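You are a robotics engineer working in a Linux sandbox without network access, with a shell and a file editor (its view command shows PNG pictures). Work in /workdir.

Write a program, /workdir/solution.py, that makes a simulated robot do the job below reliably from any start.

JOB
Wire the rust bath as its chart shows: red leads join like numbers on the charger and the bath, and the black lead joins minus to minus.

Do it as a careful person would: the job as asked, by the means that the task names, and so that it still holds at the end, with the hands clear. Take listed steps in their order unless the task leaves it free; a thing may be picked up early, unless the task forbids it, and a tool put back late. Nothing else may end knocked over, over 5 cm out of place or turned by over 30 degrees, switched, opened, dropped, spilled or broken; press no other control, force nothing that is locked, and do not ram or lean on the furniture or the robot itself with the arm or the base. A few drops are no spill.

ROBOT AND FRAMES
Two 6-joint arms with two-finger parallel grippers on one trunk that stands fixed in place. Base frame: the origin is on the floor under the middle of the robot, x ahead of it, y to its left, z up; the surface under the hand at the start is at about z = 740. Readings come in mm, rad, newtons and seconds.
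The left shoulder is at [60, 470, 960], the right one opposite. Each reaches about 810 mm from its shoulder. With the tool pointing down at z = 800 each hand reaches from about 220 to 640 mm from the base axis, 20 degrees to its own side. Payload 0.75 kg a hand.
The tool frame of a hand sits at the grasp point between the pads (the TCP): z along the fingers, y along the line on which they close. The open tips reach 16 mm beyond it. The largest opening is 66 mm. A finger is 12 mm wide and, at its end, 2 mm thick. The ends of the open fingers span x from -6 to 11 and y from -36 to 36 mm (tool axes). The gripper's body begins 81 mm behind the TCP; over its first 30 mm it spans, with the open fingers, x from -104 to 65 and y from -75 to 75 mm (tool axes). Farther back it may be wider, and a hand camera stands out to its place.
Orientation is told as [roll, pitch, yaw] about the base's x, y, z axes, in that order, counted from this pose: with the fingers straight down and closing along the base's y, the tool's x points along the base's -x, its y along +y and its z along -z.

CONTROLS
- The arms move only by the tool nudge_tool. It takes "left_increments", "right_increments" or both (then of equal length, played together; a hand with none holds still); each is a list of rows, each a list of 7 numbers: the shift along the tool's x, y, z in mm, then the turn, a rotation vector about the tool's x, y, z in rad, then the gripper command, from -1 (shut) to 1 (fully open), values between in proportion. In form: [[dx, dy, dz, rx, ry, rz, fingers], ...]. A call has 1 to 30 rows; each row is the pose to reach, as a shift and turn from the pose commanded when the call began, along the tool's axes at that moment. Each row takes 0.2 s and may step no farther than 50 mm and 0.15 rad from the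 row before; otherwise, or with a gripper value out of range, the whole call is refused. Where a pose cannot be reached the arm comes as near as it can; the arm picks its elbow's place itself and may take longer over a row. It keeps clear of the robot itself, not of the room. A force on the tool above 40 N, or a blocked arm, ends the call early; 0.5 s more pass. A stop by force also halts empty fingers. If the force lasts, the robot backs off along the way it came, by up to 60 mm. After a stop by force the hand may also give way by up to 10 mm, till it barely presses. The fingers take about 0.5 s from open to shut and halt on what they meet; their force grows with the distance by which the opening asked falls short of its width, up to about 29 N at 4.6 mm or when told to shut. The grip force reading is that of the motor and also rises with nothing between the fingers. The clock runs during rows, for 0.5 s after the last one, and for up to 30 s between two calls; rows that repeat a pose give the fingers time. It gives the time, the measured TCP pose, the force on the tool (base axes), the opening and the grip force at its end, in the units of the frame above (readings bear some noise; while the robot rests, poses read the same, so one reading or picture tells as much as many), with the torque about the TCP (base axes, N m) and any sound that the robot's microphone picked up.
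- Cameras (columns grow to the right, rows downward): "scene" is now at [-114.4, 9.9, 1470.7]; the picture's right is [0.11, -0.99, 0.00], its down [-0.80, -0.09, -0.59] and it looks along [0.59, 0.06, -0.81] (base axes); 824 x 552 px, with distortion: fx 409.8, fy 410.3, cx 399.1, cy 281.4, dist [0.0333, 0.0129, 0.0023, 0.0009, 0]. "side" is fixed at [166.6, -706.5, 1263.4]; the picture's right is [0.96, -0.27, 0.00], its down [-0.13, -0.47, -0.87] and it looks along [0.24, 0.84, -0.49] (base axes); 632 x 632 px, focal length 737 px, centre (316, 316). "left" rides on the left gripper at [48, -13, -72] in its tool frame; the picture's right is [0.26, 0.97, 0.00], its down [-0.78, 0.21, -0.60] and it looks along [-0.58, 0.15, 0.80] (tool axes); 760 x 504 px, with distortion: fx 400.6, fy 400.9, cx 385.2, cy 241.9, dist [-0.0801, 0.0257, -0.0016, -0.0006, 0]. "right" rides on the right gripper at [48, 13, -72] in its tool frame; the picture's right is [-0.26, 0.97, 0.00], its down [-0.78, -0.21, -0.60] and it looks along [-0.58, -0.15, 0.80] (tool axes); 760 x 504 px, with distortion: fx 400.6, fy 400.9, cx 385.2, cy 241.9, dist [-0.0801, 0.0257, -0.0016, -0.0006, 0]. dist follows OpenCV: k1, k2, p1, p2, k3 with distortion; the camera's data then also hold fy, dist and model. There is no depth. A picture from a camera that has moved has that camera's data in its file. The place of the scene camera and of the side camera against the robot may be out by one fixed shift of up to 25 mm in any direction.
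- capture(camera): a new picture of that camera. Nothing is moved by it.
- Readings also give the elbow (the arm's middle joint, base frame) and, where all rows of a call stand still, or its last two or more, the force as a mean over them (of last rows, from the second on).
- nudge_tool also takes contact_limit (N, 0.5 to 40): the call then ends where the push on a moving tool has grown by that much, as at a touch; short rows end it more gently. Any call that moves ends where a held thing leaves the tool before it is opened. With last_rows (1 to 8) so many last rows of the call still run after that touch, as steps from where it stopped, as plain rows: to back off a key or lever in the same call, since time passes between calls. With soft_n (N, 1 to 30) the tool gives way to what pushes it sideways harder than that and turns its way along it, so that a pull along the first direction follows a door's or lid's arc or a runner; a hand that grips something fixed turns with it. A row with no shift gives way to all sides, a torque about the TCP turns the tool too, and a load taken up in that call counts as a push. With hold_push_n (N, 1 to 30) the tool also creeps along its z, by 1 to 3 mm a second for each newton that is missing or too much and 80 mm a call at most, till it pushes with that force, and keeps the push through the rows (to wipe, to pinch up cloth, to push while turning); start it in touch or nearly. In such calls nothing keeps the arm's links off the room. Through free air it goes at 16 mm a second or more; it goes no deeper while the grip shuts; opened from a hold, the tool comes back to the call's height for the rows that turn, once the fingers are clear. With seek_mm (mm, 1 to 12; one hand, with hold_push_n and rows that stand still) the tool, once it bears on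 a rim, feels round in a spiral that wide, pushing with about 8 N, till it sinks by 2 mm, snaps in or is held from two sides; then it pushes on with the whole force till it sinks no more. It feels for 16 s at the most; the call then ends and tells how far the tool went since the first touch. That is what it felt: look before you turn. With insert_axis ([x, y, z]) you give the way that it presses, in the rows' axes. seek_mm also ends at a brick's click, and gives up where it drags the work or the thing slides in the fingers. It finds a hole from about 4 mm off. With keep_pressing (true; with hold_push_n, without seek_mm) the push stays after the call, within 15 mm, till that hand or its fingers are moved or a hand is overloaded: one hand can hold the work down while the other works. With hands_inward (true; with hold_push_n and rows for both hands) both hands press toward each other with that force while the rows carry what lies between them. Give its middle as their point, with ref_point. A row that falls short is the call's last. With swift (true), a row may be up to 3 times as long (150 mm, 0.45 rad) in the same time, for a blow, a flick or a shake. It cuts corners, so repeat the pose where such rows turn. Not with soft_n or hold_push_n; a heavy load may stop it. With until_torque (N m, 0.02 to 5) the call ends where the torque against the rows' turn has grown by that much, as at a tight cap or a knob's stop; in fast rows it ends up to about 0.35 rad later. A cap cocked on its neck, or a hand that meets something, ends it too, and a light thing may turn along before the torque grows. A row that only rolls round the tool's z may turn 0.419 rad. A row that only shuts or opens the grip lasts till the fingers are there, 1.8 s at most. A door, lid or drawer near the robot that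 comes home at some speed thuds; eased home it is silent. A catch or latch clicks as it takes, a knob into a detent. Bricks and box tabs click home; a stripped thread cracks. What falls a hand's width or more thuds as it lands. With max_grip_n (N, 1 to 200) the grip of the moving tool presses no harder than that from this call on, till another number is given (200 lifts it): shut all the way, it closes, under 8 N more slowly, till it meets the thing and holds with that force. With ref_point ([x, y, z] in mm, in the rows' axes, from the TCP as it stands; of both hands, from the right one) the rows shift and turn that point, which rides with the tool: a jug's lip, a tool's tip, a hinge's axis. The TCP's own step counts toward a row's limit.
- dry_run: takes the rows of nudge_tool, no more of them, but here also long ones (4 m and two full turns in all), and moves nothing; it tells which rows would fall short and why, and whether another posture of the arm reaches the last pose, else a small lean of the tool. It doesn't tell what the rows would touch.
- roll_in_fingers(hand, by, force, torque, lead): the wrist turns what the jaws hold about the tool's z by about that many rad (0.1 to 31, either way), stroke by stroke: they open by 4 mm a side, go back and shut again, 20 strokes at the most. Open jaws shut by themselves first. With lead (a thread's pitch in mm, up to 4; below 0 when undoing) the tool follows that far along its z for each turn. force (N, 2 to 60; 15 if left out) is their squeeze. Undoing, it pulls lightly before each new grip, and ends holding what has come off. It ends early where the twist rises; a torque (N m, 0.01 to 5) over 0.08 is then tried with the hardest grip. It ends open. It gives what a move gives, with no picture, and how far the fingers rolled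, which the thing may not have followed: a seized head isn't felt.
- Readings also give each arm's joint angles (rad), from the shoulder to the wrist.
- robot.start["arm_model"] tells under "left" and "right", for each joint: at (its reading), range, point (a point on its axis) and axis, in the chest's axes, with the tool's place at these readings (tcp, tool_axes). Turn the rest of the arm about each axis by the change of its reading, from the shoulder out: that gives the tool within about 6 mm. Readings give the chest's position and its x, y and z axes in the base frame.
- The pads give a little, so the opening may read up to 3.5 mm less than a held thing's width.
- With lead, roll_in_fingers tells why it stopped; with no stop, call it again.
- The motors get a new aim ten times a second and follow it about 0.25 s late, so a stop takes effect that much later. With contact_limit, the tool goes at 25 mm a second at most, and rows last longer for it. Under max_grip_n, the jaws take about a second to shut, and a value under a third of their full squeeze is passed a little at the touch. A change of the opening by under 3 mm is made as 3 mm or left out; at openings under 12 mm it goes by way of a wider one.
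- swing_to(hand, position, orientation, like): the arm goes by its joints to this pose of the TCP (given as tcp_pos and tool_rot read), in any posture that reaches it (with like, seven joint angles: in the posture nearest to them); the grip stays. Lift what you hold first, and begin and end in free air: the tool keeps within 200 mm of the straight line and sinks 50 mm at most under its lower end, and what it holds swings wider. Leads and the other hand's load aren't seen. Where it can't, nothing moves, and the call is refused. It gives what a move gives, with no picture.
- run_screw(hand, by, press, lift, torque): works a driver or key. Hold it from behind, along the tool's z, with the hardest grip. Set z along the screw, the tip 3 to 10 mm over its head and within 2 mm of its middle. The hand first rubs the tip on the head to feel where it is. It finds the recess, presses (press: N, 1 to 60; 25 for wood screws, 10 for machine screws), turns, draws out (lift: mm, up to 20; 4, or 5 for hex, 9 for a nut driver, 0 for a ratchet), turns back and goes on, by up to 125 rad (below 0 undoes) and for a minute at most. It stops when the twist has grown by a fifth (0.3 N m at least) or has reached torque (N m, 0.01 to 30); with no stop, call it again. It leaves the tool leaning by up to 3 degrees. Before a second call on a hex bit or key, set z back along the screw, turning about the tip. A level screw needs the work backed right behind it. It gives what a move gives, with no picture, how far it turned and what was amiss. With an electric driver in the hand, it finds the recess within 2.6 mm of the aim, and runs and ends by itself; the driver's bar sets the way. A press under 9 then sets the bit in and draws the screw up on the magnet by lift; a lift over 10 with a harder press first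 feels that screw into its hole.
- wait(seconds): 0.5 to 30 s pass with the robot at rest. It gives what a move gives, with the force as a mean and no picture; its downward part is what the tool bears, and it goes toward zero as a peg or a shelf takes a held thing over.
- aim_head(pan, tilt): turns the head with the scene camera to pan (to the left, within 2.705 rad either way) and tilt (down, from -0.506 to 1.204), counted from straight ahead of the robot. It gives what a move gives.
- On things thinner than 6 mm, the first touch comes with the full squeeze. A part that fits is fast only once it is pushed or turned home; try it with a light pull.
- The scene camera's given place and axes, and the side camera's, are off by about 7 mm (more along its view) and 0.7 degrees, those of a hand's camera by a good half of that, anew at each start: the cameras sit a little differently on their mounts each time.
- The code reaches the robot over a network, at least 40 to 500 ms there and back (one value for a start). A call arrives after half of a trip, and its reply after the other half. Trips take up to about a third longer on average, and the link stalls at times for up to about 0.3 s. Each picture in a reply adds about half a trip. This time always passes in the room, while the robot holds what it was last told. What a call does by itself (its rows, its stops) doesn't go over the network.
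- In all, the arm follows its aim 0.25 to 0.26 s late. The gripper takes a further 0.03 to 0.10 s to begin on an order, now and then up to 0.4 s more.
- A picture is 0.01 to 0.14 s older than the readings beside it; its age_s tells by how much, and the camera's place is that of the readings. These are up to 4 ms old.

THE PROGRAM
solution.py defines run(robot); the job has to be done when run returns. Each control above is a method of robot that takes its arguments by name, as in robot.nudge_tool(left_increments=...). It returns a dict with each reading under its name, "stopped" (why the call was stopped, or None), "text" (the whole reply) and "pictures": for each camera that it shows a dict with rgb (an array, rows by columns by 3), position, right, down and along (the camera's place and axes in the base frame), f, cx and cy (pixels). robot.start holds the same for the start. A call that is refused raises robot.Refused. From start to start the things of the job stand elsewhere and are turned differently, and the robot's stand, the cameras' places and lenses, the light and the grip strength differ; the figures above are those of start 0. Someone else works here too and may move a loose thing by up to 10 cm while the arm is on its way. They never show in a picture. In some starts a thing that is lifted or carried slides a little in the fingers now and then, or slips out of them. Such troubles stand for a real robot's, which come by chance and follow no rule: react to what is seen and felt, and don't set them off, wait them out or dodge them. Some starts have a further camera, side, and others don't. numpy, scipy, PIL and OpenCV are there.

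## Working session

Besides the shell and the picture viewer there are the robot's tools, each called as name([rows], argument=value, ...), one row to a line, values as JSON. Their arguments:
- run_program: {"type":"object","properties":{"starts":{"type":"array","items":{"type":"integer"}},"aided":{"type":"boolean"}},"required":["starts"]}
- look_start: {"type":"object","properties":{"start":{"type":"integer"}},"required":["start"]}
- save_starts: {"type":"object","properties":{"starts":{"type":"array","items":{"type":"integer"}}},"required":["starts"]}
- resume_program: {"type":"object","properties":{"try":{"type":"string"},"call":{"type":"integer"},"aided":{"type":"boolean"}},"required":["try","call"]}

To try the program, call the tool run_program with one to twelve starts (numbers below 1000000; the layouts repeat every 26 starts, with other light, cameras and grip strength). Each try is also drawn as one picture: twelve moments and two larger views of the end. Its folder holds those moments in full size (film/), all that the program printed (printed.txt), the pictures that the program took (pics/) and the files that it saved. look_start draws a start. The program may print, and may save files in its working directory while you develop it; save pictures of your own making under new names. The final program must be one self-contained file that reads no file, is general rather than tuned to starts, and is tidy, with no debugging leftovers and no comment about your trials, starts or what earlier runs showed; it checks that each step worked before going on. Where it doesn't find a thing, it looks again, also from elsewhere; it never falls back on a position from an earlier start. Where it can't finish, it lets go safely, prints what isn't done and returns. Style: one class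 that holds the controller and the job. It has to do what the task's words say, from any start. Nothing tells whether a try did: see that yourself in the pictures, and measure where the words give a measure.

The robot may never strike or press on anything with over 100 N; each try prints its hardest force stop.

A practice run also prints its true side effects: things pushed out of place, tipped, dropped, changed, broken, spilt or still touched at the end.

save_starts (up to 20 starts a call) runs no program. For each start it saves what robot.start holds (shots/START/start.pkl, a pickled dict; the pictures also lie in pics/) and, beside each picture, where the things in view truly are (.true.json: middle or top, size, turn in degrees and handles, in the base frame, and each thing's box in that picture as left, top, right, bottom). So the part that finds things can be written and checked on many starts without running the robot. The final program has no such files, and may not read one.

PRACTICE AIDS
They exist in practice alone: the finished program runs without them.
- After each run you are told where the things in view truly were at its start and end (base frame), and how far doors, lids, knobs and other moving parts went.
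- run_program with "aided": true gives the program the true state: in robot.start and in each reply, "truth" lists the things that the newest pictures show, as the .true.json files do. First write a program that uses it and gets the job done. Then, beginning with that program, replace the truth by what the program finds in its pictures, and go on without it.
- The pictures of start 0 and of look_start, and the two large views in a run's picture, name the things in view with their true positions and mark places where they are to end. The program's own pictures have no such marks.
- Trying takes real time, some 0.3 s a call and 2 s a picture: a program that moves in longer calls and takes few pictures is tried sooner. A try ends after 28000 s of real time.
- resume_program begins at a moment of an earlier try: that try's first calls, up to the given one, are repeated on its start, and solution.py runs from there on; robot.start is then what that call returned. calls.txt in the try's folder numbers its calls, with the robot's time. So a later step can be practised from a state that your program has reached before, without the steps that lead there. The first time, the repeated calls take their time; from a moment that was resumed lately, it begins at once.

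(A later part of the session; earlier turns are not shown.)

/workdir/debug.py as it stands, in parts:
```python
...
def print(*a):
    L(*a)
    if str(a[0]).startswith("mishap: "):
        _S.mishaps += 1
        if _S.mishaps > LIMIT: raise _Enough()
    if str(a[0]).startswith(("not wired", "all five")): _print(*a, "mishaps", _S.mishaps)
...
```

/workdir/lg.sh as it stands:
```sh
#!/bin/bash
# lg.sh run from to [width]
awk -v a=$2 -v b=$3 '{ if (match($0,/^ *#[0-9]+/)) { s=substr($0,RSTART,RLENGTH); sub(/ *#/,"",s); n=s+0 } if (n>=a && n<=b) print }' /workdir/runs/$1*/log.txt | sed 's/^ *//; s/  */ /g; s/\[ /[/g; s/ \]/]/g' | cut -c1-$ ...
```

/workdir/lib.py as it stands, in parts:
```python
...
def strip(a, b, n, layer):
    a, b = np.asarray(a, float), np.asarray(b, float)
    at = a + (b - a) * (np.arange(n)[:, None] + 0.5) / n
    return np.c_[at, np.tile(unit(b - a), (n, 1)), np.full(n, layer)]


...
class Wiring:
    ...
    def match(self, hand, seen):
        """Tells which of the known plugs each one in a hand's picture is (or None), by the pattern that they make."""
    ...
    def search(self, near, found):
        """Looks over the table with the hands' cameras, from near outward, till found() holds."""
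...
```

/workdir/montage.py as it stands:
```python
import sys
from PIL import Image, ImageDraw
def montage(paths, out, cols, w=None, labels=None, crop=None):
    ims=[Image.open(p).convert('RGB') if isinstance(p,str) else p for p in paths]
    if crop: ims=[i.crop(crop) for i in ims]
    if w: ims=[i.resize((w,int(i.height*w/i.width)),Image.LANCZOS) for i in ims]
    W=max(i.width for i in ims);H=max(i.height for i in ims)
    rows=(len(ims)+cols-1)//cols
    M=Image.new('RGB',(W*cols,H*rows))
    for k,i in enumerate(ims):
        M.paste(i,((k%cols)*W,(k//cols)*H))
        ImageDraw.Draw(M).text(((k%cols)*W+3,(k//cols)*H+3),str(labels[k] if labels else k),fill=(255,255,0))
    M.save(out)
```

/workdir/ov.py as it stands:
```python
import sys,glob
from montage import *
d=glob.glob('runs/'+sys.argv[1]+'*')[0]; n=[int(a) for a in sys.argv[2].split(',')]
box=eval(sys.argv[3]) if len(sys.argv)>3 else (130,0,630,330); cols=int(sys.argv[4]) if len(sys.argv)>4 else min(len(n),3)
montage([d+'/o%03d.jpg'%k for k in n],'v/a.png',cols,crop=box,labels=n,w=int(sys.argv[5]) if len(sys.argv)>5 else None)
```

View /workdir/v/a.png

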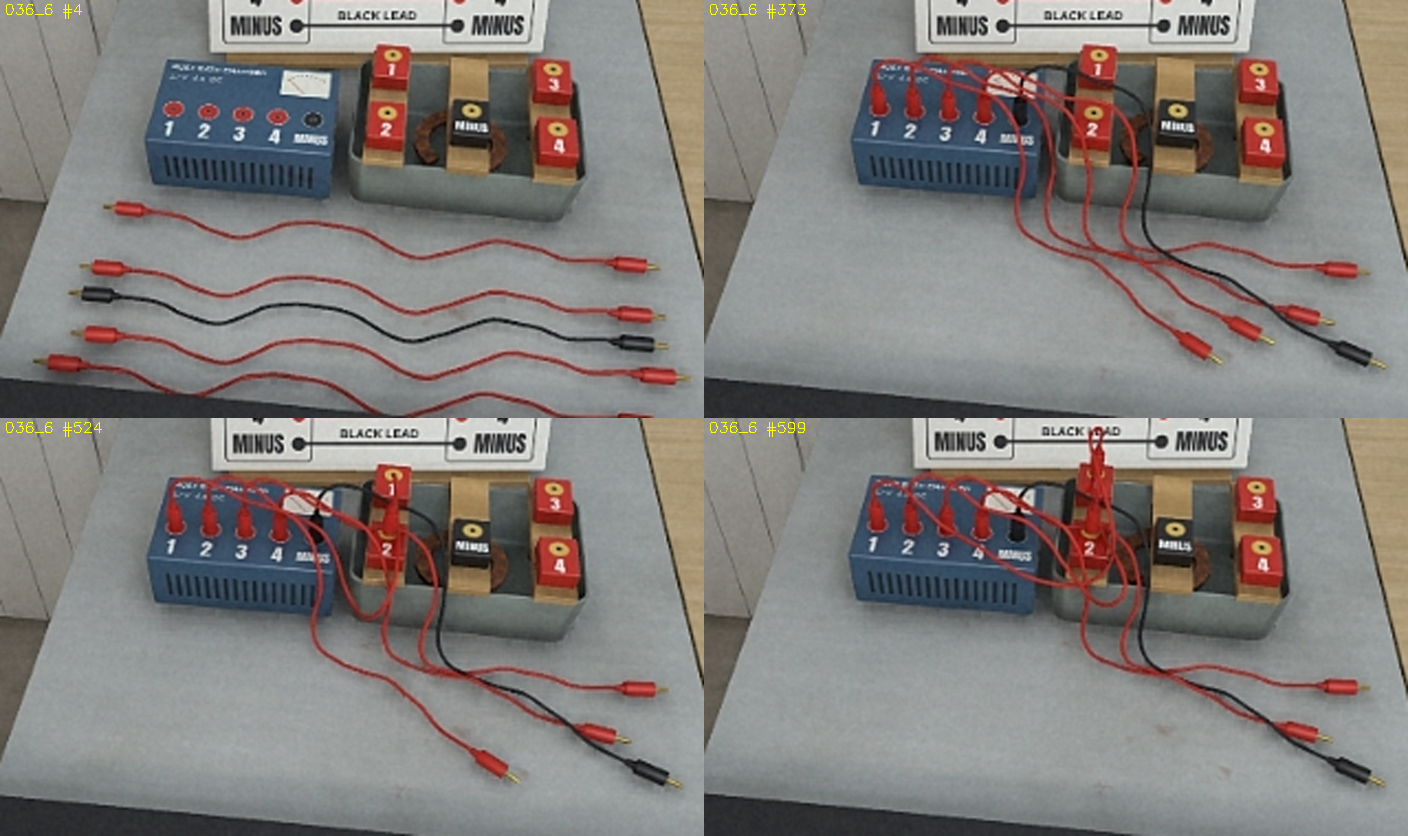

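```bash
cd /workdir && cat debug.py | sed -n 1,110p; for a in "036_start6 617 880" "036_start4 321 586"; do echo == $a; ./lg.sh $a 140 | grep -E "pic|^= |^press|^shove|^pull_out|^sweep|snap|^sound" | grep -v "= True" | tr '\n' ';' | sed 's/true \[[^]]*\] tilt//g; s/ yaw [0-9.]*//g; s/pic right//g; s/pic left//g' | cut -c1-2500; echo; done
```

```text
# ======== development only ========
import time as _time, pickle as _pickle, traceback as _tb
from PIL import Image as _Image, ImageDraw as _Draw
np.set_printoptions(precision=1, suppress=True, linewidth=250)
_log = open("log.txt", "w"); _views = []; _S = Bag(depth=0, n=0, truth=None, w=None)
def L(*a): _log.write(" " * _S.depth + " ".join(str(x) for x in a) + "\n"); _log.flush()
def _s(v):
    if isinstance(v, Bag):
        if hasattr(v, "name"): return v.name
        if hasattr(v, "rgb"): return "view"
        if hasattr(v, "colour"): return "plug%s%s" % ("RGK"[v.colour], v.p[:2].round())
        return "bag"
    if isinstance(v, np.ndarray):
        if v.shape == (3, 3): return "R" + str(np.degrees(Rotation.from_matrix(v @ STRAIGHT_DOWN).as_euler("ZXY")).round())
        return str(v.round(2))
    if isinstance(v, (tuple, list)): return "(" + ",".join(_s(x) for x in v[:8]) + ")"
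    if isinstance(v, float): return "%.2f" % v
    return str(v)
def _flush():
    while _views:
        n, v, fits = _views.pop()
        im = _Image.fromarray((255 * (v.rgb / 255.) ** .8).astype(np.uint8)); d = _Draw.Draw(im)
        for f in fits:
            for p, g, s in zip(f.px, f.good, f.shown):
                if s: d.rectangle([p[0] - .5, p[1] - .5, p[0] + .5, p[1] + .5], fill=(0, 255, 0) if g > .4 else (255, 0, 255))
        im.save("o%03d.jpg" % n, quality=88)
def _rec(name, pick):
    f = globals()[name]
    def g(view, *a, **k):
        r = f(view, *a, **k)
        if _views: _views[-1][2].extend(pick(r))
        if name == "find_device" and len(a) > 7:
            with open("fits.pkl", "ab") as o: _pickle.dump(dict(n=_S.n, pic=_S.pic, p=view.p, R=view.R, tcp=view.tcp, hidden=np.packbits(view.hidden), dev=a[0].name, filled={n: p.colour for n, p in a[0].filled.items()}, args=a[1:], found=(r.p, r.R, r.score, r.discs)), o)
        if name == "find_device": L("  dev", a[0].name, r.p, np.degrees(turn_of(r.R @ a[2].T)), "d", r.p - a[1], "score %.2f" % r.score, [int(x) for x in r.discs.values()])
        if name == "fit_held": L("  held", "search" in k, "%.2f %.2f" % (2 * r.match - r.ends, r.ends), r.p, "slant %.1f" % np.degrees(np.arctan2(r.axis[0], r.axis[2])))
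        if name == "lying_plugs": L("  plugs", " ".join("%s%s%d/%d" % ("RGK"[p.colour], p.p.round().astype(int), p.paint * 100, p.edges * 100) for p in r if p.edges > .4))
        return r
    globals()[name] = g
_rec("find_device", lambda r: [r.fit]); _rec("lying_plugs", lambda r: [p.fit for p in r if p.edges > .45]); _rec("fit_held", lambda r: [r.fit])
_mv = make_view
def make_view(pic):
    _flush(); v = _mv(pic); _views.append((_S.n, v, [])); return v
class _Robot:
    def __init__(s, r): s.r = r; s.start = r.start; s.Refused = r.Refused
    def __getattr__(s, name):
        def f(**k):
            r = getattr(s.r, name)(**k); _S.n += 1
            if name == "capture":
                T = r.get("truth"); o = ""; pic = r["pictures"][k["camera"]]
                if k["camera"] == "scene": _S.scene = dict(pic, rgb=cv2.imencode(".png", pic["rgb"])[1])
                else: _S.pic = {a: b for a, b in pic.items() if a != "rgb"}
                if T and k["camera"] != "scene":
                    p = _S.w.pose(k["camera"])[0]; P = [t for t in T if "plug" in t["name"]]
                    if P: t = min(P, key=lambda t: np.linalg.norm(t["centre"] - p)); o = "true %s tilt %s yaw %s" % (t["centre"], t["tilt"], t["yaw"])
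                L("  #%d pic" % _S.n, k["camera"], o)
            elif name == "nudge_tool":
                h = "left" if "left_increments" in k else "right"; opt = {a: b for a, b in k.items() if "incr" not in a and a != "insert_axis"}
                extra = [l.replace("the commanded pose is now the measured one", "RB").replace(" tool went since the first touch", "").replace("the force on the tool changed", "touch")[:110] for l in r["text"].split("\n") if l and not l.startswith(("left_", "right_", "time", "chest", "head ", "left joints allow", "right joints allow"))]
                L("  #%d t%.0f" % (_S.n, r["time_s"]), h[0], len(k[h + "_increments"]), _S.goal, "->", np.array(r[h + "_tcp_pos"]), "F", np.array(r[h + "_force"]).round(), "w", r[h + "_grip_width"], opt or "", extra or "")
            return r
        return f
def _state(w):
    ix = lambda p: next((i for i, q in enumerate(w.plugs) if q is p), None)
    return dict(devices=[(d.p, d.heading, d.seen_by, {n: ix(p) for n, p in d.filled.items()}) for d in w.devices], offset=w.offset, table=w.table, mount=w.mount,
                plugs=[dict(vars(p), mate=ix(p.mate), socket=p.socket and (p.socket[0].name == "bath", p.socket[1])) for p in w.plugs], leads={n: ix(p) for n, p in w.leads.items()},
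                pic=_S.scene, last={k: v for k, v in w.last.items() if k not in ("pictures", "truth")})
def _trace(name):
    f = getattr(Wiring, name)
    def g(self, *a, **k):
        if name == "advance": _pickle.dump(_state(self), open("s%04d.pkl" % _S.n, "wb"))
        _S.w = self; L(name, *map(_s, a)); _S.depth += 1
        try:
            r = f(self, *a, **k)
            if name == "sound": L("= sounded", self.held.p, "hindered" * bool(self.held.hindered))
            elif name == "survey": L("= stands", " ".join("%s%s" % (d.name[0], n) for d in self.devices for n in d.filled), "loose", [_s(p) + "?" * (not p.seen) for p in self.plugs if not p.socket])
            elif r is not None: L("=", _s(r))
            if name == "take": L("mount", [(m.p - m.told_p, round(m.quality, 2)) for m in self.mount.values()], "offset", list(self.offset.values()))
            return r
        except Mishap as m:
            L("!!", m); raise
        finally: _S.depth -= 1
    setattr(Wiring, name, g)
for _n in "advance survey choose_plug take lay insert shift spot sound lower recover press search rake shove pull_out put_back sweep trim approach sight close_on touch pivot face".split():
    if hasattr(Wiring, _n): _trace(_n)
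def _goal(name):
    f = getattr(Wiring, name)
    def g(self, hand, p, R, *a, **k):
        _S.goal = "%s%s%s" % (name[0], p, " F%d" % k["push"] if k.get("push") else ""); r = f(self, hand, p, R, *a, **k); _S.goal = ""; return r
    setattr(Wiring, name, g)
_S.goal = ""; _goal("move"); _goal("creep")
_print = print; LIMIT = 4; _S.mishaps = 0
class _Enough(Exception): pass
def print(*a):
    L(*a)
    if str(a[0]).startswith("mishap: "):
        _S.mishaps += 1
        if _S.mishaps > LIMIT: raise _Enough()
    if str(a[0]).startswith(("not wired", "all five")): _print(*a, "mishaps", _S.mishaps)
_sg = Wiring.set_grip
def _set_grip(self, hand, width, force=200.):
    if width == 26. and "truth" in self.robot.start: L("gap"); self.look(hand); L("= 0 ")
    _sg(self, hand, width, force)
Wiring.set_grip = _set_grip
def run(robot):
    try: Wiring(_Robot(robot)).run()
    except _Enough: _print("gave up")
    except Exception: L(_tb.format_exc()); _print(_tb.format_exc()[-300:])
    _flush()
== 036_start6 617 880
#617   93;#620   30;#622   14;#624   1;= -0.03;= -1.93;sound bath minus;#633   1;= sounded [2.7 -0.1 9.8] ;= -4.75;press 848.44;= 12.73;shove;pull_out;#670   1;= -0.83;sound bath minus;#679   2;= sounded [3.8 -0.1 13.7] hindered;sweep bath minus -0.03 -1;= -0.31;sound bath minus;#702   2;= sounded [4.2 -0. 12.3] hindered;= 0.04;press 849.15;= 0.09;sound bath minus 0;#714   1;= sounded [4.6 -0.1 11.8] hindered;= 0.07;press 849.11;= -0.21;pull_out;#730   5;= -1.52;sound bath minus;#738   1;= sounded [3.8 -0.1 13.2] hindered;sweep bath minus -0.03 1;= 0.00;sound bath minus;#761   2;= sounded [3.7 -0.1 13.4] hindered;= -3.90;press 849.00;= 12.57;shove;pull_out;#803   2;= -1.24;sound bath minus;#812   2;= sounded [2.5 -0.1 13.6] hindered;sweep bath minus -0.03 -1;= -0.23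;sound bath minus;#835   5;= sounded [3. 0. 12.7] hindered;= -4.49;press 848.99;= 13.47;shove;pull_out;#877   3;pull_out;

== 036_start4 321 586
#321   92;#324   32;#327   13;#329   1;= 0.10;= -0.02;sound charger 1;#337   1;= sounded [2.7 0.2 12.5] ;= -1.66;press 819.34;= 10.73;shove;pull_out;#380   8;= -0.20;sound charger 1;#389   2;= sounded [4.4 0.2 13.1] hindered;sweep charger 1 0.10 -1;= 0.09;sound charger 1;#412   2;= sounded [4.7 0.2 12.9] ;= -0.12;press 819.81;= -0.13;sound charger 1 0;#426   1-1.0;= sounded [4.4 0.2 13.3] ;= 0.20;press 820.00;= 0.14;pull_out;#443   1;= -1.10;sound charger 1;#451   3;= sounded [4.4 0.1 12.6] hindered;sweep charger 1 0.10 1;= -0.02;sound charger 1;#473   4;= sounded [4.7 0.2 12.6] ;= -1.40;press 819.78;= 12.28;shove;pull_out;#517   9;= 0.70;sound charger 1;#526   8;= sounded [2.3 0.1 14.2] hindered;sweep charger 1 0.10 -1;= 0.01;sound charger 1;#549   10;= sounded [2.3 0.1 14.6] ;= -1.39;press 819.64;= 12.33;shove;#579 t741 l 4 c[556.8 294.2 867.2] F29 -> [555.9 294.7 865.8] F [7. -0. 26.] w 7.0 ['heard: snap'];#581   1;= 0 ;#586 pic scene ;= stands cminus c4 c3 c2 c1 loose ['plugR[363. -16.]', 'plugR[367. -91.]', 'plugR[415. -128.]', 'plugK[362. -195.]', 'plugR[472. -169.]'];= plugR[367. -91.];
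```

```bash
cd /workdir && python3 ov.py 036_start6 624,633,670,702,761,803,835,877 "(200,0,560,260)" 4; cp v/a.png v/b.png; python3 ov.py 036_start4 329,337,380,412,473,517,549,581 "(200,0,560,260)" 4
```

```text
(no output)
```

View /workdir/v/b.png

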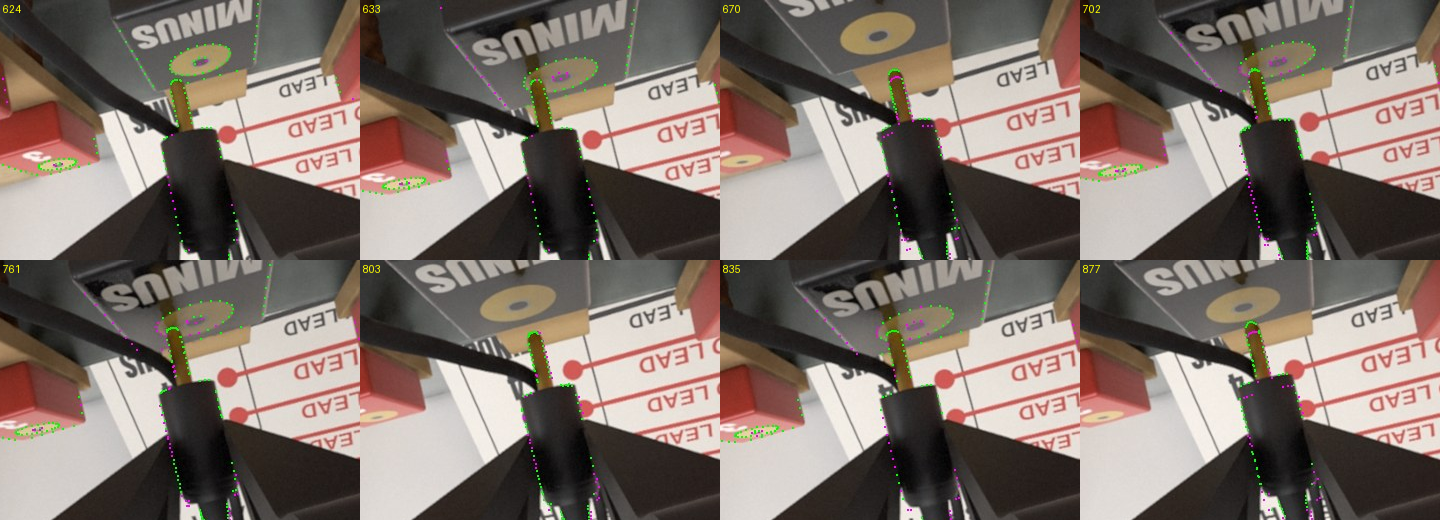

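View /workdir/v/a.png

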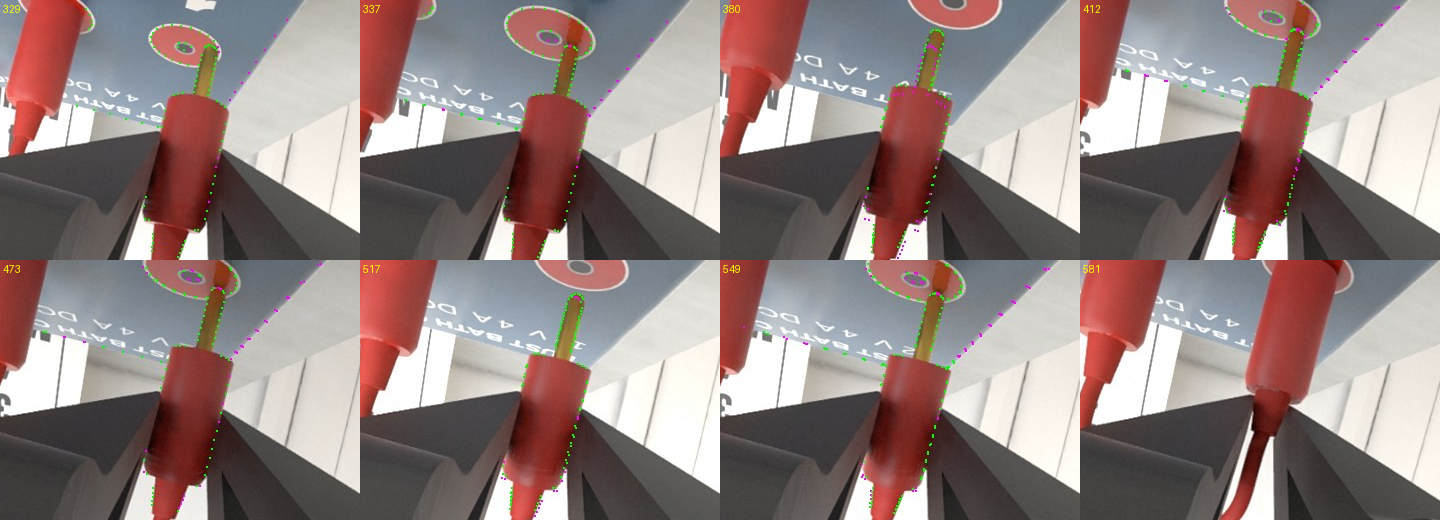

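```bash
cd /workdir && ./lg.sh 036_start4 338 380 130 | grep -vE "^(held|dev)"; ./lg.sh 036_start4 484 506 130 | grep -vE "^(held|dev)"; ./lg.sh 036_start4 558 581 130 | grep -vE "^(held|dev)"; cat x4.py | head -40; cat ld.py
```

```text
#338 t424 l 3 c[557.1 298.6 868.8] -> [555.8 297.4 860.1] F [0. 1. -2.] w 13.3 
#339 t425 l 2 c[557.6 292.9 868.8] -> [557.1 295.1 869.5] F [0. -0. -3.] w 13.3 
lower left [557.6 292.9 859.8] R[7. -0. -51.] 2
#340 t427 l 3 c[557.6 292.9 865.8] -> [558.3 292.2 871.6] F [-1. -0. 1.] w 13.3 
#341 t428 l 2 c[557.6 292.9 863.3] -> [558.4 292. 864.7] F [1. 0. 1.] w 13.3 
#342 t429 l 2 c[557.6 292.9 860.8] -> [557.5 292.4 860.1] F [-4. 2. 1.] w 13.3 
#343 t430 l 2 c[557.6 292.9 858.3] -> [557. 292.6 859.1] F [2. -0. 0.] w 13.3 
#344 t431 l 2 c[557.6 292.9 855.8] -> [557. 293.1 858.1] F [-3. -0. 8.] w 13.3 
= -1.66
press 819.34
pivot 0
#345 t432 l 3 c[557. 293.1 858.1] F5 -> [556.3 292.8 855.8] F [5. -5. 2.] w 13.3 
#346 t433 l 2 c[556.2 292.8 855.8] F5 -> [556.1 292.8 855.5] F [8. -2. 5.] w 13.3 
#347 t434 l 3 c[556. 292.9 855.5] F7 -> [555.7 292.7 854.4] F [7. -2. 7.] w 13.7 
#348 t436 l 5 c[555.9 293.5 854.4] F10 -> [555.5 293.5 852.7] F [11. -6. 4.] w 13.3 
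#349 t438 l 8 c[556.1 292.4 852.6] F10 -> [554.5 292. 850.] F [0. 1. 12.] w 13.3 
#350 t440 l 7 c[555.9 293.5 849.9] F10 -> [555.4 293.3 850.5] F [5. -3. 8.] w 13.3 
#351 t442 l 9 c[556.1 292.4 850.4] F12 -> [554.9 292.3 849.5] F [0. 1. 14.] w 13.3 
#352 t444 l 7 c[555.9 293.5 849.4] F15 -> [555.4 293.4 849.7] F [9. -3. 11.] w 13.3 
#353 t447 l 9 c[556.1 292.4 849.7] F17 -> [554.9 292.1 848.8] F [-2. 3. 19.] w 13.3 
#354 t449 l 7 c[555.9 293.5 848.8] F20 -> [555.7 293.5 848.9] F [11. -5. 14.] w 13.3 
#355 t450 l 3 c[555.7 293.5 848.9] -> [555.5 293.3 849.1] F [5. -1. 2.] w 13.3 
= 10.73
shove
#356 t452 l 3 -> [555.2 293.5 848.7] F [-0. 1. -0.] w 21.5 {'max_grip_n': 200.0} 
#357 t453 l 5 c[560.2 293.6 873.2] -> [559.2 294.6 868.4] F [-1. 1. -2.] w 21.5 
#358 t454 l 2 c[560.2 293.6 873.2] -> [560.8 293. 873.3] F [1. -0. -2.] w 21.5 
#359 t457 l 3 -> [561.2 293.2 877.1] F [1. -0. -0.] w 3.0 {'max_grip_n': 5.0} 
#360 t459 l 6 c[561.2 293.2 877.1] F4 -> [561.4 293.4 876.2] F [-2. 0. 5.] w 3.0 
#361 t460 l 4 c[561.2 293.2 876.2] F8 -> [561.5 293.5 876.1] F [2. -2. 10.] w 3.0 
#362 t462 l 3 c[561.2 293.2 876.1] F8 -> [561.3 293.3 876.] F [-0. 0. 10.] w 3.0 
#363 t463 l 4 c[561.2 293.2 876.] F14 -> [561.6 293.3 875.9] F [1. 0. 14.] w 3.0 
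#364 t465 l 4 c[561.2 293.2 875.9] F20 -> [561.1 293.5 874.2] F [4. -0. 18.] w 3.0 
#365 t466 l 5 c[561.2 293.2 874.2] F25 -> [561.3 293.7 874.] F [10. -3. 27.] w 3.3 
#366 t467 l 2 c[561.2 293.2 874.] F29 -> [561.2 293.7 874.] F [8. -1. 29.] w 3.3 
#367 t469 l 3 c[561.2 293.2 874.] F32 -> [561.3 293.7 873.9] F [9. -1. 34.] w 3.3 
#368 t470 l 6 c[561.3 293.7 873.9] -> [561.6 293.4 874.3] F [2. -1. 7.] w 3.3 
pull_out
#369 t473 l 3 -> [561.3 293.4 874.1] F [-1. 0. -0.] w 22.2 {'max_grip_n': 200.0} 
#370 t474 l 3 c[554.7 292.8 848.7] -> [555.9 293.7 849.4] F [2. -0. 0.] w 22.2 
#371 t475 l 2 c[554.7 292.8 848.7] -> [553.3 292.2 848.7] F [-3. 2. 1.] w 22.2 
#372 t476 l 2 c[554.7 292.8 848.7] -> [555.1 293.1 848.6] F [-3. 2. 1.] w 22.2 
#373 t477 l 3 -> [555.8 292.4 848.8] F [-4. 0. 3.] w 13.3 {'max_grip_n': 200.0} 
#374 t479 l 4 c[555.9 291.8 852.8] F-2 -> [554.7 292. 848.8] F [1. 1. -6.] w 13.3 
#375 t481 l 8 c[555.7 293. 852.8] F-5 -> [555.9 292.9 849.4] F [7. -3. -7.] w 13.3 
#376 t483 l 7 c[555.9 291.8 853.4] F-8 -> [554.9 291.8 849.5] F [1. 1. -13.] w 13.3 
#377 t486 l 8 c[555.7 293. 853.5] F-11 -> [556.6 292.6 850.5] F [4. -3. -12.] w 13.3 
#378 t488 l 7 c[555.9 291.8 854.5] F-14 -> [563.9 289.8 872.6] F [-2. 2. 0.] w 13.3 
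#379 t488 l 2 c[563.9 289.8 872.6] -> [564.1 291.2 867.6] F [3. -3. -3.] w 13.3 
= True
#380 pic left true [569.0, 284.0, 853.0] tilt 8 yaw 1.0
touch charger 1 0.10
#484 t607 l 5 c[555.4 292.9 852.1] F7 -> [554.8 293. 850.1] F [-1. 1. 9.] w 13.3 
#485 t609 l 7 c[555.2 294.1 850.] F7 -> [555.4 294. 850.7] F [6. -3. 6.] w 13.3 
#486 t611 l 8 c[555.4 292.9 850.6] F10 -> [554.6 293. 849.4] F [0. 0. 11.] w 13.3 
#487 t613 l 7 c[555.2 294.1 849.3] F12 -> [555. 294.5 849.8] F [8. -4. 8.] w 13.3 
#488 t615 l 9 c[555.4 292.9 849.7] F15 -> [554.2 293. 848.8] F [2. 1. 16.] w 13.3 
#489 t617 l 7 c[555.2 294.1 848.7] F17 -> [554.7 294.6 849.3] F [14. -6. 10.] w 13.3 
#490 t620 l 9 c[555.4 292.9 849.2] F20 -> [554. 293.3 848.3] F [4. 2. 20.] w 13.3 
#491 t621 l 4 c[554. 293.3 848.3] -> [553.9 292.8 848.3] F [5. -1. 6.] w 13.3 
= 12.28
shove
#492 t623 l 3 -> [553.7 293.1 848.1] F [-0. -0. 0.] w 21.5 {'max_grip_n': 200.0} 
#493 t624 l 4 c[558.4 294.1 872.8] -> [555.9 294.7 864.7] F [3. -1. -3.] w 21.5 
#494 t626 l 2 c[558.4 294.1 872.8] -> [558.9 295.8 871.5] F [1. -1. -2.] w 21.5 
#495 t627 l 2 c[558.4 294.1 872.8] -> [558.4 293.6 874.9] F [2. -2. -2.] w 21.5 
#496 t629 l 3 -> [558.6 293.3 876.5] F [2. -1. -0.] w 3.0 {'max_grip_n': 5.0} 
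#497 t630 l 5 c[558.6 293.3 876.5] F4 -> [558.7 292.9 876.5] F [-0. 1. 2.] w 3.0 
#498 t632 l 3 c[558.6 293.3 876.5] F8 -> [559.2 292.3 876.] F [-0. 1. 7.] w 3.0 
#499 t632 l 2 c[558.6 293.3 876.] F8 -> [559.2 292.5 875.8] F [3. -2. 9.] w 3.0 
#500 t634 l 4 c[558.6 293.3 875.8] F14 -> [559. 293. 875.7] F [4. -1. 16.] w 2.6 
#501 t635 l 3 c[558.6 293.3 875.7] F20 -> [558.6 293.6 875.] F [7. -0. 22.] w 3.0 
#502 t637 l 5 c[558.6 293.3 875.] F25 -> [558.7 293.8 874.9] F [10. -1. 27.] w 3.0 
#503 t638 l 2 c[558.6 293.3 874.9] F29 -> [558.7 293.7 874.9] F [6. 0. 26.] w 3.0 
#504 t639 l 3 c[558.6 293.3 874.9] F32 -> [558.7 294. 874.2] F [11. -1. 30.] w 3.0 
#505 t641 l 6 c[558.7 294. 874.2] -> [558.9 293.4 874.6] F [1. 0. 4.] w 3.0 
pull_out
#506 t642 l 3 -> [558.3 293.1 873.6] F [-0. 0. -0.] w 21.8 {'max_grip_n': 200.0} 
#558 t704 l 4 c[551.5 293.5 854.4] F4 -> [551.7 293.8 854.2] F [4. -0. 5.] w 13.3 
#559 t705 l 2 c[551.7 293.8 854.2] F5 -> [551.1 294. 853.6] F [5. -1. 5.] w 13.3 
#560 t706 l 3 c[551.1 294.1 853.6] F7 -> [550.8 293.9 851.7] F [6. -2. 6.] w 13.3 
#561 t708 l 4 c[551.2 293.3 851.6] F7 -> [550.4 293. 848.7] F [-3. 3. 9.] w 13.3 
#562 t710 l 7 c[551. 295. 848.6] F7 -> [551. 294.6 848.6] F [6. -3. 5.] w 13.3 
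#563 t712 l 9 c[551.2 293.3 848.5] F10 -> [550.6 293.2 847.2] F [-1. 2. 13.] w 13.3 
#564 t714 l 7 c[551. 295. 847.1] F12 -> [551.2 295. 847.6] F [10. -5. 9.] w 13.3 
#565 t717 l 9 c[551.2 293.3 847.6] F15 -> [550.8 293.3 846.6] F [-1. 3. 17.] w 13.3 
#566 t719 l 7 c[551. 295. 846.5] F17 -> [551.2 295.2 846.9] F [13. -6. 10.] w 13.3 
#567 t721 l 9 c[551.2 293.3 846.8] F20 -> [550.8 293.4 845.8] F [2. 2. 21.] w 13.3 
#568 t722 l 4 c[550.8 293.4 845.8] -> [550.8 293. 845.8] F [-2. 1. 7.] w 13.3 
= 12.33
shove
#569 t725 l 3 -> [550.6 293.2 845.7] F [0. 0. -1.] w 21.5 {'max_grip_n': 200.0} 
#570 t727 l 5 c[558.2 295.2 872.6] -> [559.1 295.7 868.3] F [-1. 1. -3.] w 21.5 
#571 t728 l 2 c[558.2 295.2 872.6] -> [557.2 294.3 872.8] F [2. -1. -3.] w 21.5 
#572 t731 l 3 -> [556.8 294.2 873.7] F [2. -2. 1.] w 5.5 {'max_grip_n': 5.0} 
#573 t732 l 6 c[556.8 294.2 873.7] F4 -> [557.4 294.3 873.5] F [2. -1. 8.] w 5.5 
#574 t734 l 3 c[556.8 294.2 873.5] F8 -> [557.2 294.3 873.2] F [3. -2. 9.] w 5.5 
#575 t735 l 3 c[556.8 294.2 873.2] F8 -> [556.6 293.9 873.] F [2. 0. 6.] w 5.5 
#576 t736 l 4 c[556.8 294.2 873.] F14 -> [555.7 293.9 868.6] F [4. -0. 9.] w 7.0 
#577 t738 l 5 c[556.8 294.2 868.6] F20 -> [555.9 293.9 868.3] F [5. -0. 18.] w 7.0 
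#578 t739 l 4 c[556.8 294.2 868.3] F25 -> [555.6 294.4 867.2] F [5. -0. 20.] w 7.0 
#579 t741 l 4 c[556.8 294.2 867.2] F29 -> [555.9 294.7 865.8] F [7. -0. 26.] w 7.0 ['heard: snap']
#580 t742 l 5 c[555.9 294.7 865.8] -> [556.3 294.2 866.1] F [2. 2. 2.] w 7.0 
gap
#581 pic left true [560.0, 286.0, 832.0] tilt 1 yaw 9.0
= 0 
def run(robot):
    w=Wiring(robot); w.survey(); hand='left'
    def meas(tag):
        r=robot.capture(camera=hand); p,R=w.pose(hand); w.held.axis=unit(w.held.axis)
        t=min([t for t in r['truth'] if 'plug' in t['name']],key=lambda t:np.linalg.norm(t['centre']-p))
        out.append('%s z%.1f F%.0f g%.0f w%.1f t%d c%d'%(tag,p[2],w.last[hand+'_force'][2],w.last[hand+'_grip_force'],w.width(hand),t['tilt']-90,t['centre'][2]))
    plugs=sorted([p for p in w.plugs if p.axis[1]>0],key=lambda p:p.p[0])[1:4]
    for plug,variant in zip(plugs,'ABC'):
      out=[variant]
      try:
        w.best_grasp=lambda hand,plug,to_insert,at=None:(1,(UPRIGHT,0,False))
        w.take(hand,plug,True); held=w.held; out.append(str(held.p))
        held.style=(w.TRIM,0,False); _,p,axis=w.better_place(plug,None,{hand:(1,held.style)})
        q,R=w.hover(p,axis,held.style,30)
        w.set_grip(hand,0.,2.5 if variant=='B' else 5.)
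        if variant=='A':
            w.lower(hand,q,R,11); w.bear(hand,R,5.); meas('5N'); w.bear(hand,R,12.); meas('12N'); w.bear(hand,R,18.); meas('18N'); w.set_grip(hand,0.,2.); w.bear(hand,R,12.); meas('g2')
        if variant=='B':
            w.lower(hand,q,R,11); w.bear(hand,R,5.); meas('5N'); w.bear(hand,R,12.); meas('12N')
        if variant=='C':
            w.lower(hand,q,R,11); w.bear(hand,R,5.); meas('5N')
            for k in (3,6): w.creep(hand,np.r_[(q+k*axis)[:2],w.pose(hand)[0][2]],R,free=False,push=7.); meas('drag')
        w.creep(hand,*w.pose(hand),free=False); meas('off')
        held.axis=unit(held.axis+2*R.T@axis); w.set_grip(hand,0.); meas('shut'); w.lift(w.pose(hand)[0]+UP*70); meas('up')
        out.append('%s %.0f'%(held.p,np.degrees(np.arctan2(held.axis[0],held.axis[2]))))
        w.lay(plug.p,plug.axis,12)
      except Mishap as m: out.append(str(m)); w.recover()
      print(' | '.join(out))
from lib import *
import pickle,glob
np.set_printoptions(precision=1,suppress=True,linewidth=200)
def load(run,n):
    d=glob.glob('runs/'+run.replace('_','_start'))[0]; s=pickle.load(open(d+'/s%04d.pkl'%n,'rb'))
    w=Wiring(Bag(start=pickle.load(open('shots/0/start.pkl','rb')))); w.last=s['last']; w.offset=s['offset']; w.table=s['table']; w.mount=s['mount']
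    w.scene=make_view(dict(s['pic'],rgb=cv2.imdecode(s['pic']['rgb'],1))); w.plugs=[Bag(**p) for p in s['plugs']]
    for p in w.plugs:
        p.mate=None if p.mate is None else w.plugs[p.mate]; p.socket=p.socket and (w.devices[p.socket[0]],p.socket[1])
    for dv,(p,h,sb,f) in zip(w.devices,s['devices']): dv.p,dv.heading,dv.seen_by,dv.filled=p,h,sb,{k:w.plugs[i] for k,i in f.items()}
    w.leads={k:w.plugs[i] for k,i in s['leads'].items()}
    return w
def states(run): return sorted(int(f[-8:-4]) for f in glob.glob(glob.glob('runs/'+run.replace('_','_start'))[0]+'/s[0-9]*.pkl'))
```

```bash
cd /workdir && grep -l "pickle" x*.py e*.py; cat xb.sh; head -30 x2.py; sed -n 490,497p runs/036_start6/calls.txt | cut -c1-200
```

```text
e10.py
e7.py
e8.py
#!/bin/bash
cd /workdir; (cat lib.py x0.py $1; shift; for a in "$@"; do echo "$a"; done) > solution.py
def run(robot):
    s=X(robot); h=s.h; s.held=None
    s.truth()
    s.send(h,[s.pose(h)]*3); s.show('unload'); s.truth()
    s.set_grip(h,20.); s.show('open'); print(s.width(h)); s.truth()
    s.grip[h]=0.; s.send(h,[s.pose(h)]*5,max_grip_n=200.); s.show('shut'); print(s.width(h)); s.truth()
    p,R=s.pose(h); s.creep(h,p,R,free=False); s.creep(h,p+40*UP,R); s.show('lift'); s.truth()
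    print(np.degrees(Rotation.from_matrix(s.pose(h)[1] @ STRAIGHT_DOWN).as_euler("ZXY")))
490 589.6 s nudge_tool
491 591.1 s nudge_tool
492 592.3 s nudge_tool
493 594.2 s nudge_tool
494 595.6 s nudge_tool
495 596.8 s nudge_tool
496 597.8 s nudge_tool
497 599.2 s nudge_tool
```

```bash
cd /workdir && ls runs/036_start6/pics | grep -E "^(519|417|415)"; python3 -c "
import cv2,glob,numpy as np
ims=[]
for n,box in ((415,(230,0,560,200)),(417,(230,0,560,200)),(519,(280,0,445,100))):
    im=cv2.imread(glob.glob('runs/036_start6/pics/%d_*.png'%n)[0]); x0,y0,x1,y1=box
    im=(255*(im/255.)**.7).astype(np.uint8)
    ims.append(cv2.resize(im[y0:y1,x0:x1],(660,400),interpolation=cv2.INTER_CUBIC))
ims.append(0*ims[0])
cv2.imwrite('v/a.png',np.vstack([np.hstack(ims[:2]),np.hstack(ims[2:])]))"
```

```text
Traceback (most recent call last):
  File "<string>", line 5, in <module>
    im=cv2.imread(glob.glob('runs/036_start6/pics/%d_*.png'%n)[0]); x0,y0,x1,y1=box
                  ~~~~~~~~~~~~~~~~~~~~~~~~~~~~~~~~~~~~~~~~~~~~^^^
IndexError: list index out of range
```

View /workdir/v/a.png

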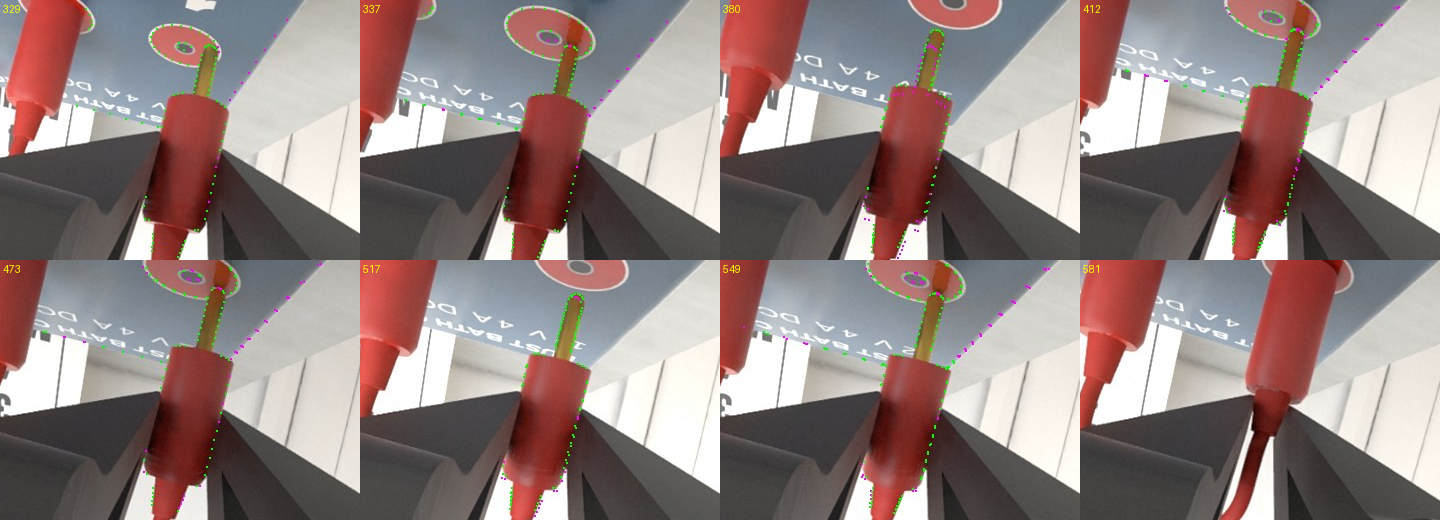

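```bash
cd /workdir && ls runs/036_start6/ | head -5; ls runs/036_start6/pics | sed -n '1,3p;40,44p'; python3 -c "
import cv2,glob,numpy as np
ims=[]
for n,box in ((410,(230,60,560,260)),(415,(230,0,560,200)),(417,(230,0,560,200)),(519,(280,0,445,100))):
    im=cv2.imread('runs/036_start6/o%d.jpg'%n); x0,y0,x1,y1=box
    ims.append(cv2.resize(im[y0:y1,x0:x1],(660,400),interpolation=cv2.INTER_CUBIC))
cv2.imwrite('v/a.png',np.vstack([np.hstack(ims[:2]),np.hstack(ims[2:])]))"
```

```text
calls.txt
film
film.png
fits.pkl
log.txt
000_left.json
000_left.png
000_right.json
103_left.png
1051_right.json
1051_right.png
1056_scene.json
1056_scene.png
```

View /workdir/v/a.png

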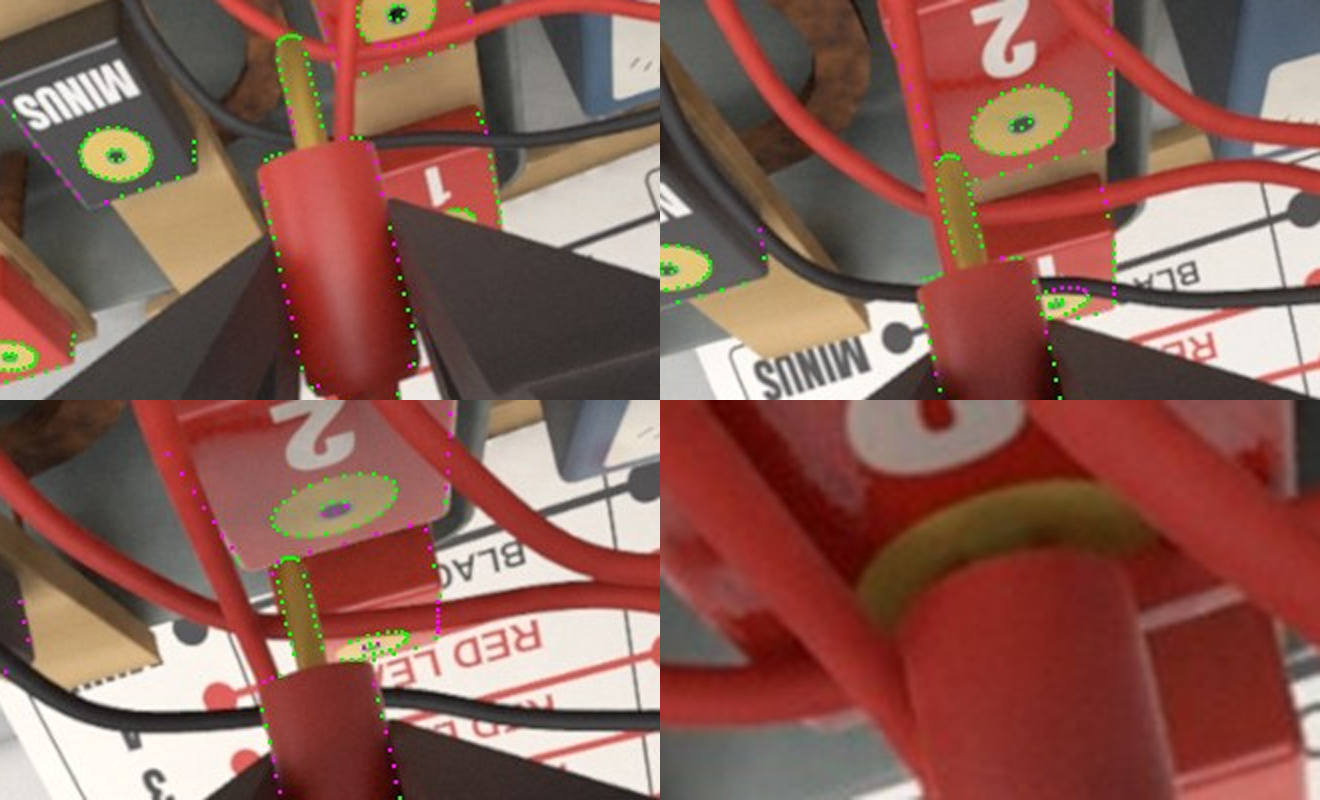

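```bash
cd /workdir && cat > t30.py <<'E'
import re,glob,sys,cv2,numpy as np
rows=[]
for d in sorted(glob.glob('runs/03[2-9]_start*')):
    try: T=open(d+'/log.txt').read().split('\n')
    except: continue
    pic=n=0; cur=None; hand=''
    for i,l in enumerate(T):
        s=l.strip()
        m=re.match(r'#(\d+)',s)
        if m: n=int(m.group(1))
        if re.match(r'#\d+ pic (left|right)',s): pic=n; hand=s.split()[2]
        if s.startswith('approach'): sock=s.split()[1][0]+s.split()[2]; head=float(s.split()[3])
        if s=='shove':
            ind=len(l)-len(l.lstrip()); j=i+1; ws=[]; snap=False; F=0
            while j<len(T) and len(T[j])-len(T[j].lstrip())>ind:
                m=re.search(r'F \[(.*?)\] w ([\d.]+)',T[j])
                if m: ws.append(float(m.group(2))); F=max(F,float(m.group(1).split()[2]))
                snap|='snap' in T[j]; j+=1
            if ws: rows.append((d[5:],n,pic,hand,sock,head,ws[-1],F,snap))
for r in rows: print(r[0],r[1],r[3][0],r[4],'head %d'%np.degrees(r[5]),'w',r[6],'F',r[7],'SNAP' if r[8] else '--')
ims=[]
for r in rows:
    if not r[8]:
        im=cv2.imread('runs/%s/o%03d.jpg'%(r[0],r[2]))
        if im is None: continue
        im=im[0:240,220:540].copy(); cv2.putText(im,'%s %d %s w%.0f'%(r[0].replace('start',''),r[1],r[4],r[6]),(4,232),0,.5,(0,255,255),1); ims.append(im)
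while len(ims)%5: ims.append(0*ims[0])
cv2.imwrite('v/a.png',np.vstack([np.hstack(ims[i:i+5]) for i in range(0,len(ims),5)]))
E
python3 t30.py | column -c 200
```

```text
bash: column: command not found
Exception ignored on flushing sys.stdout:
BrokenPipeError: [Errno 32] Broken pipe
```

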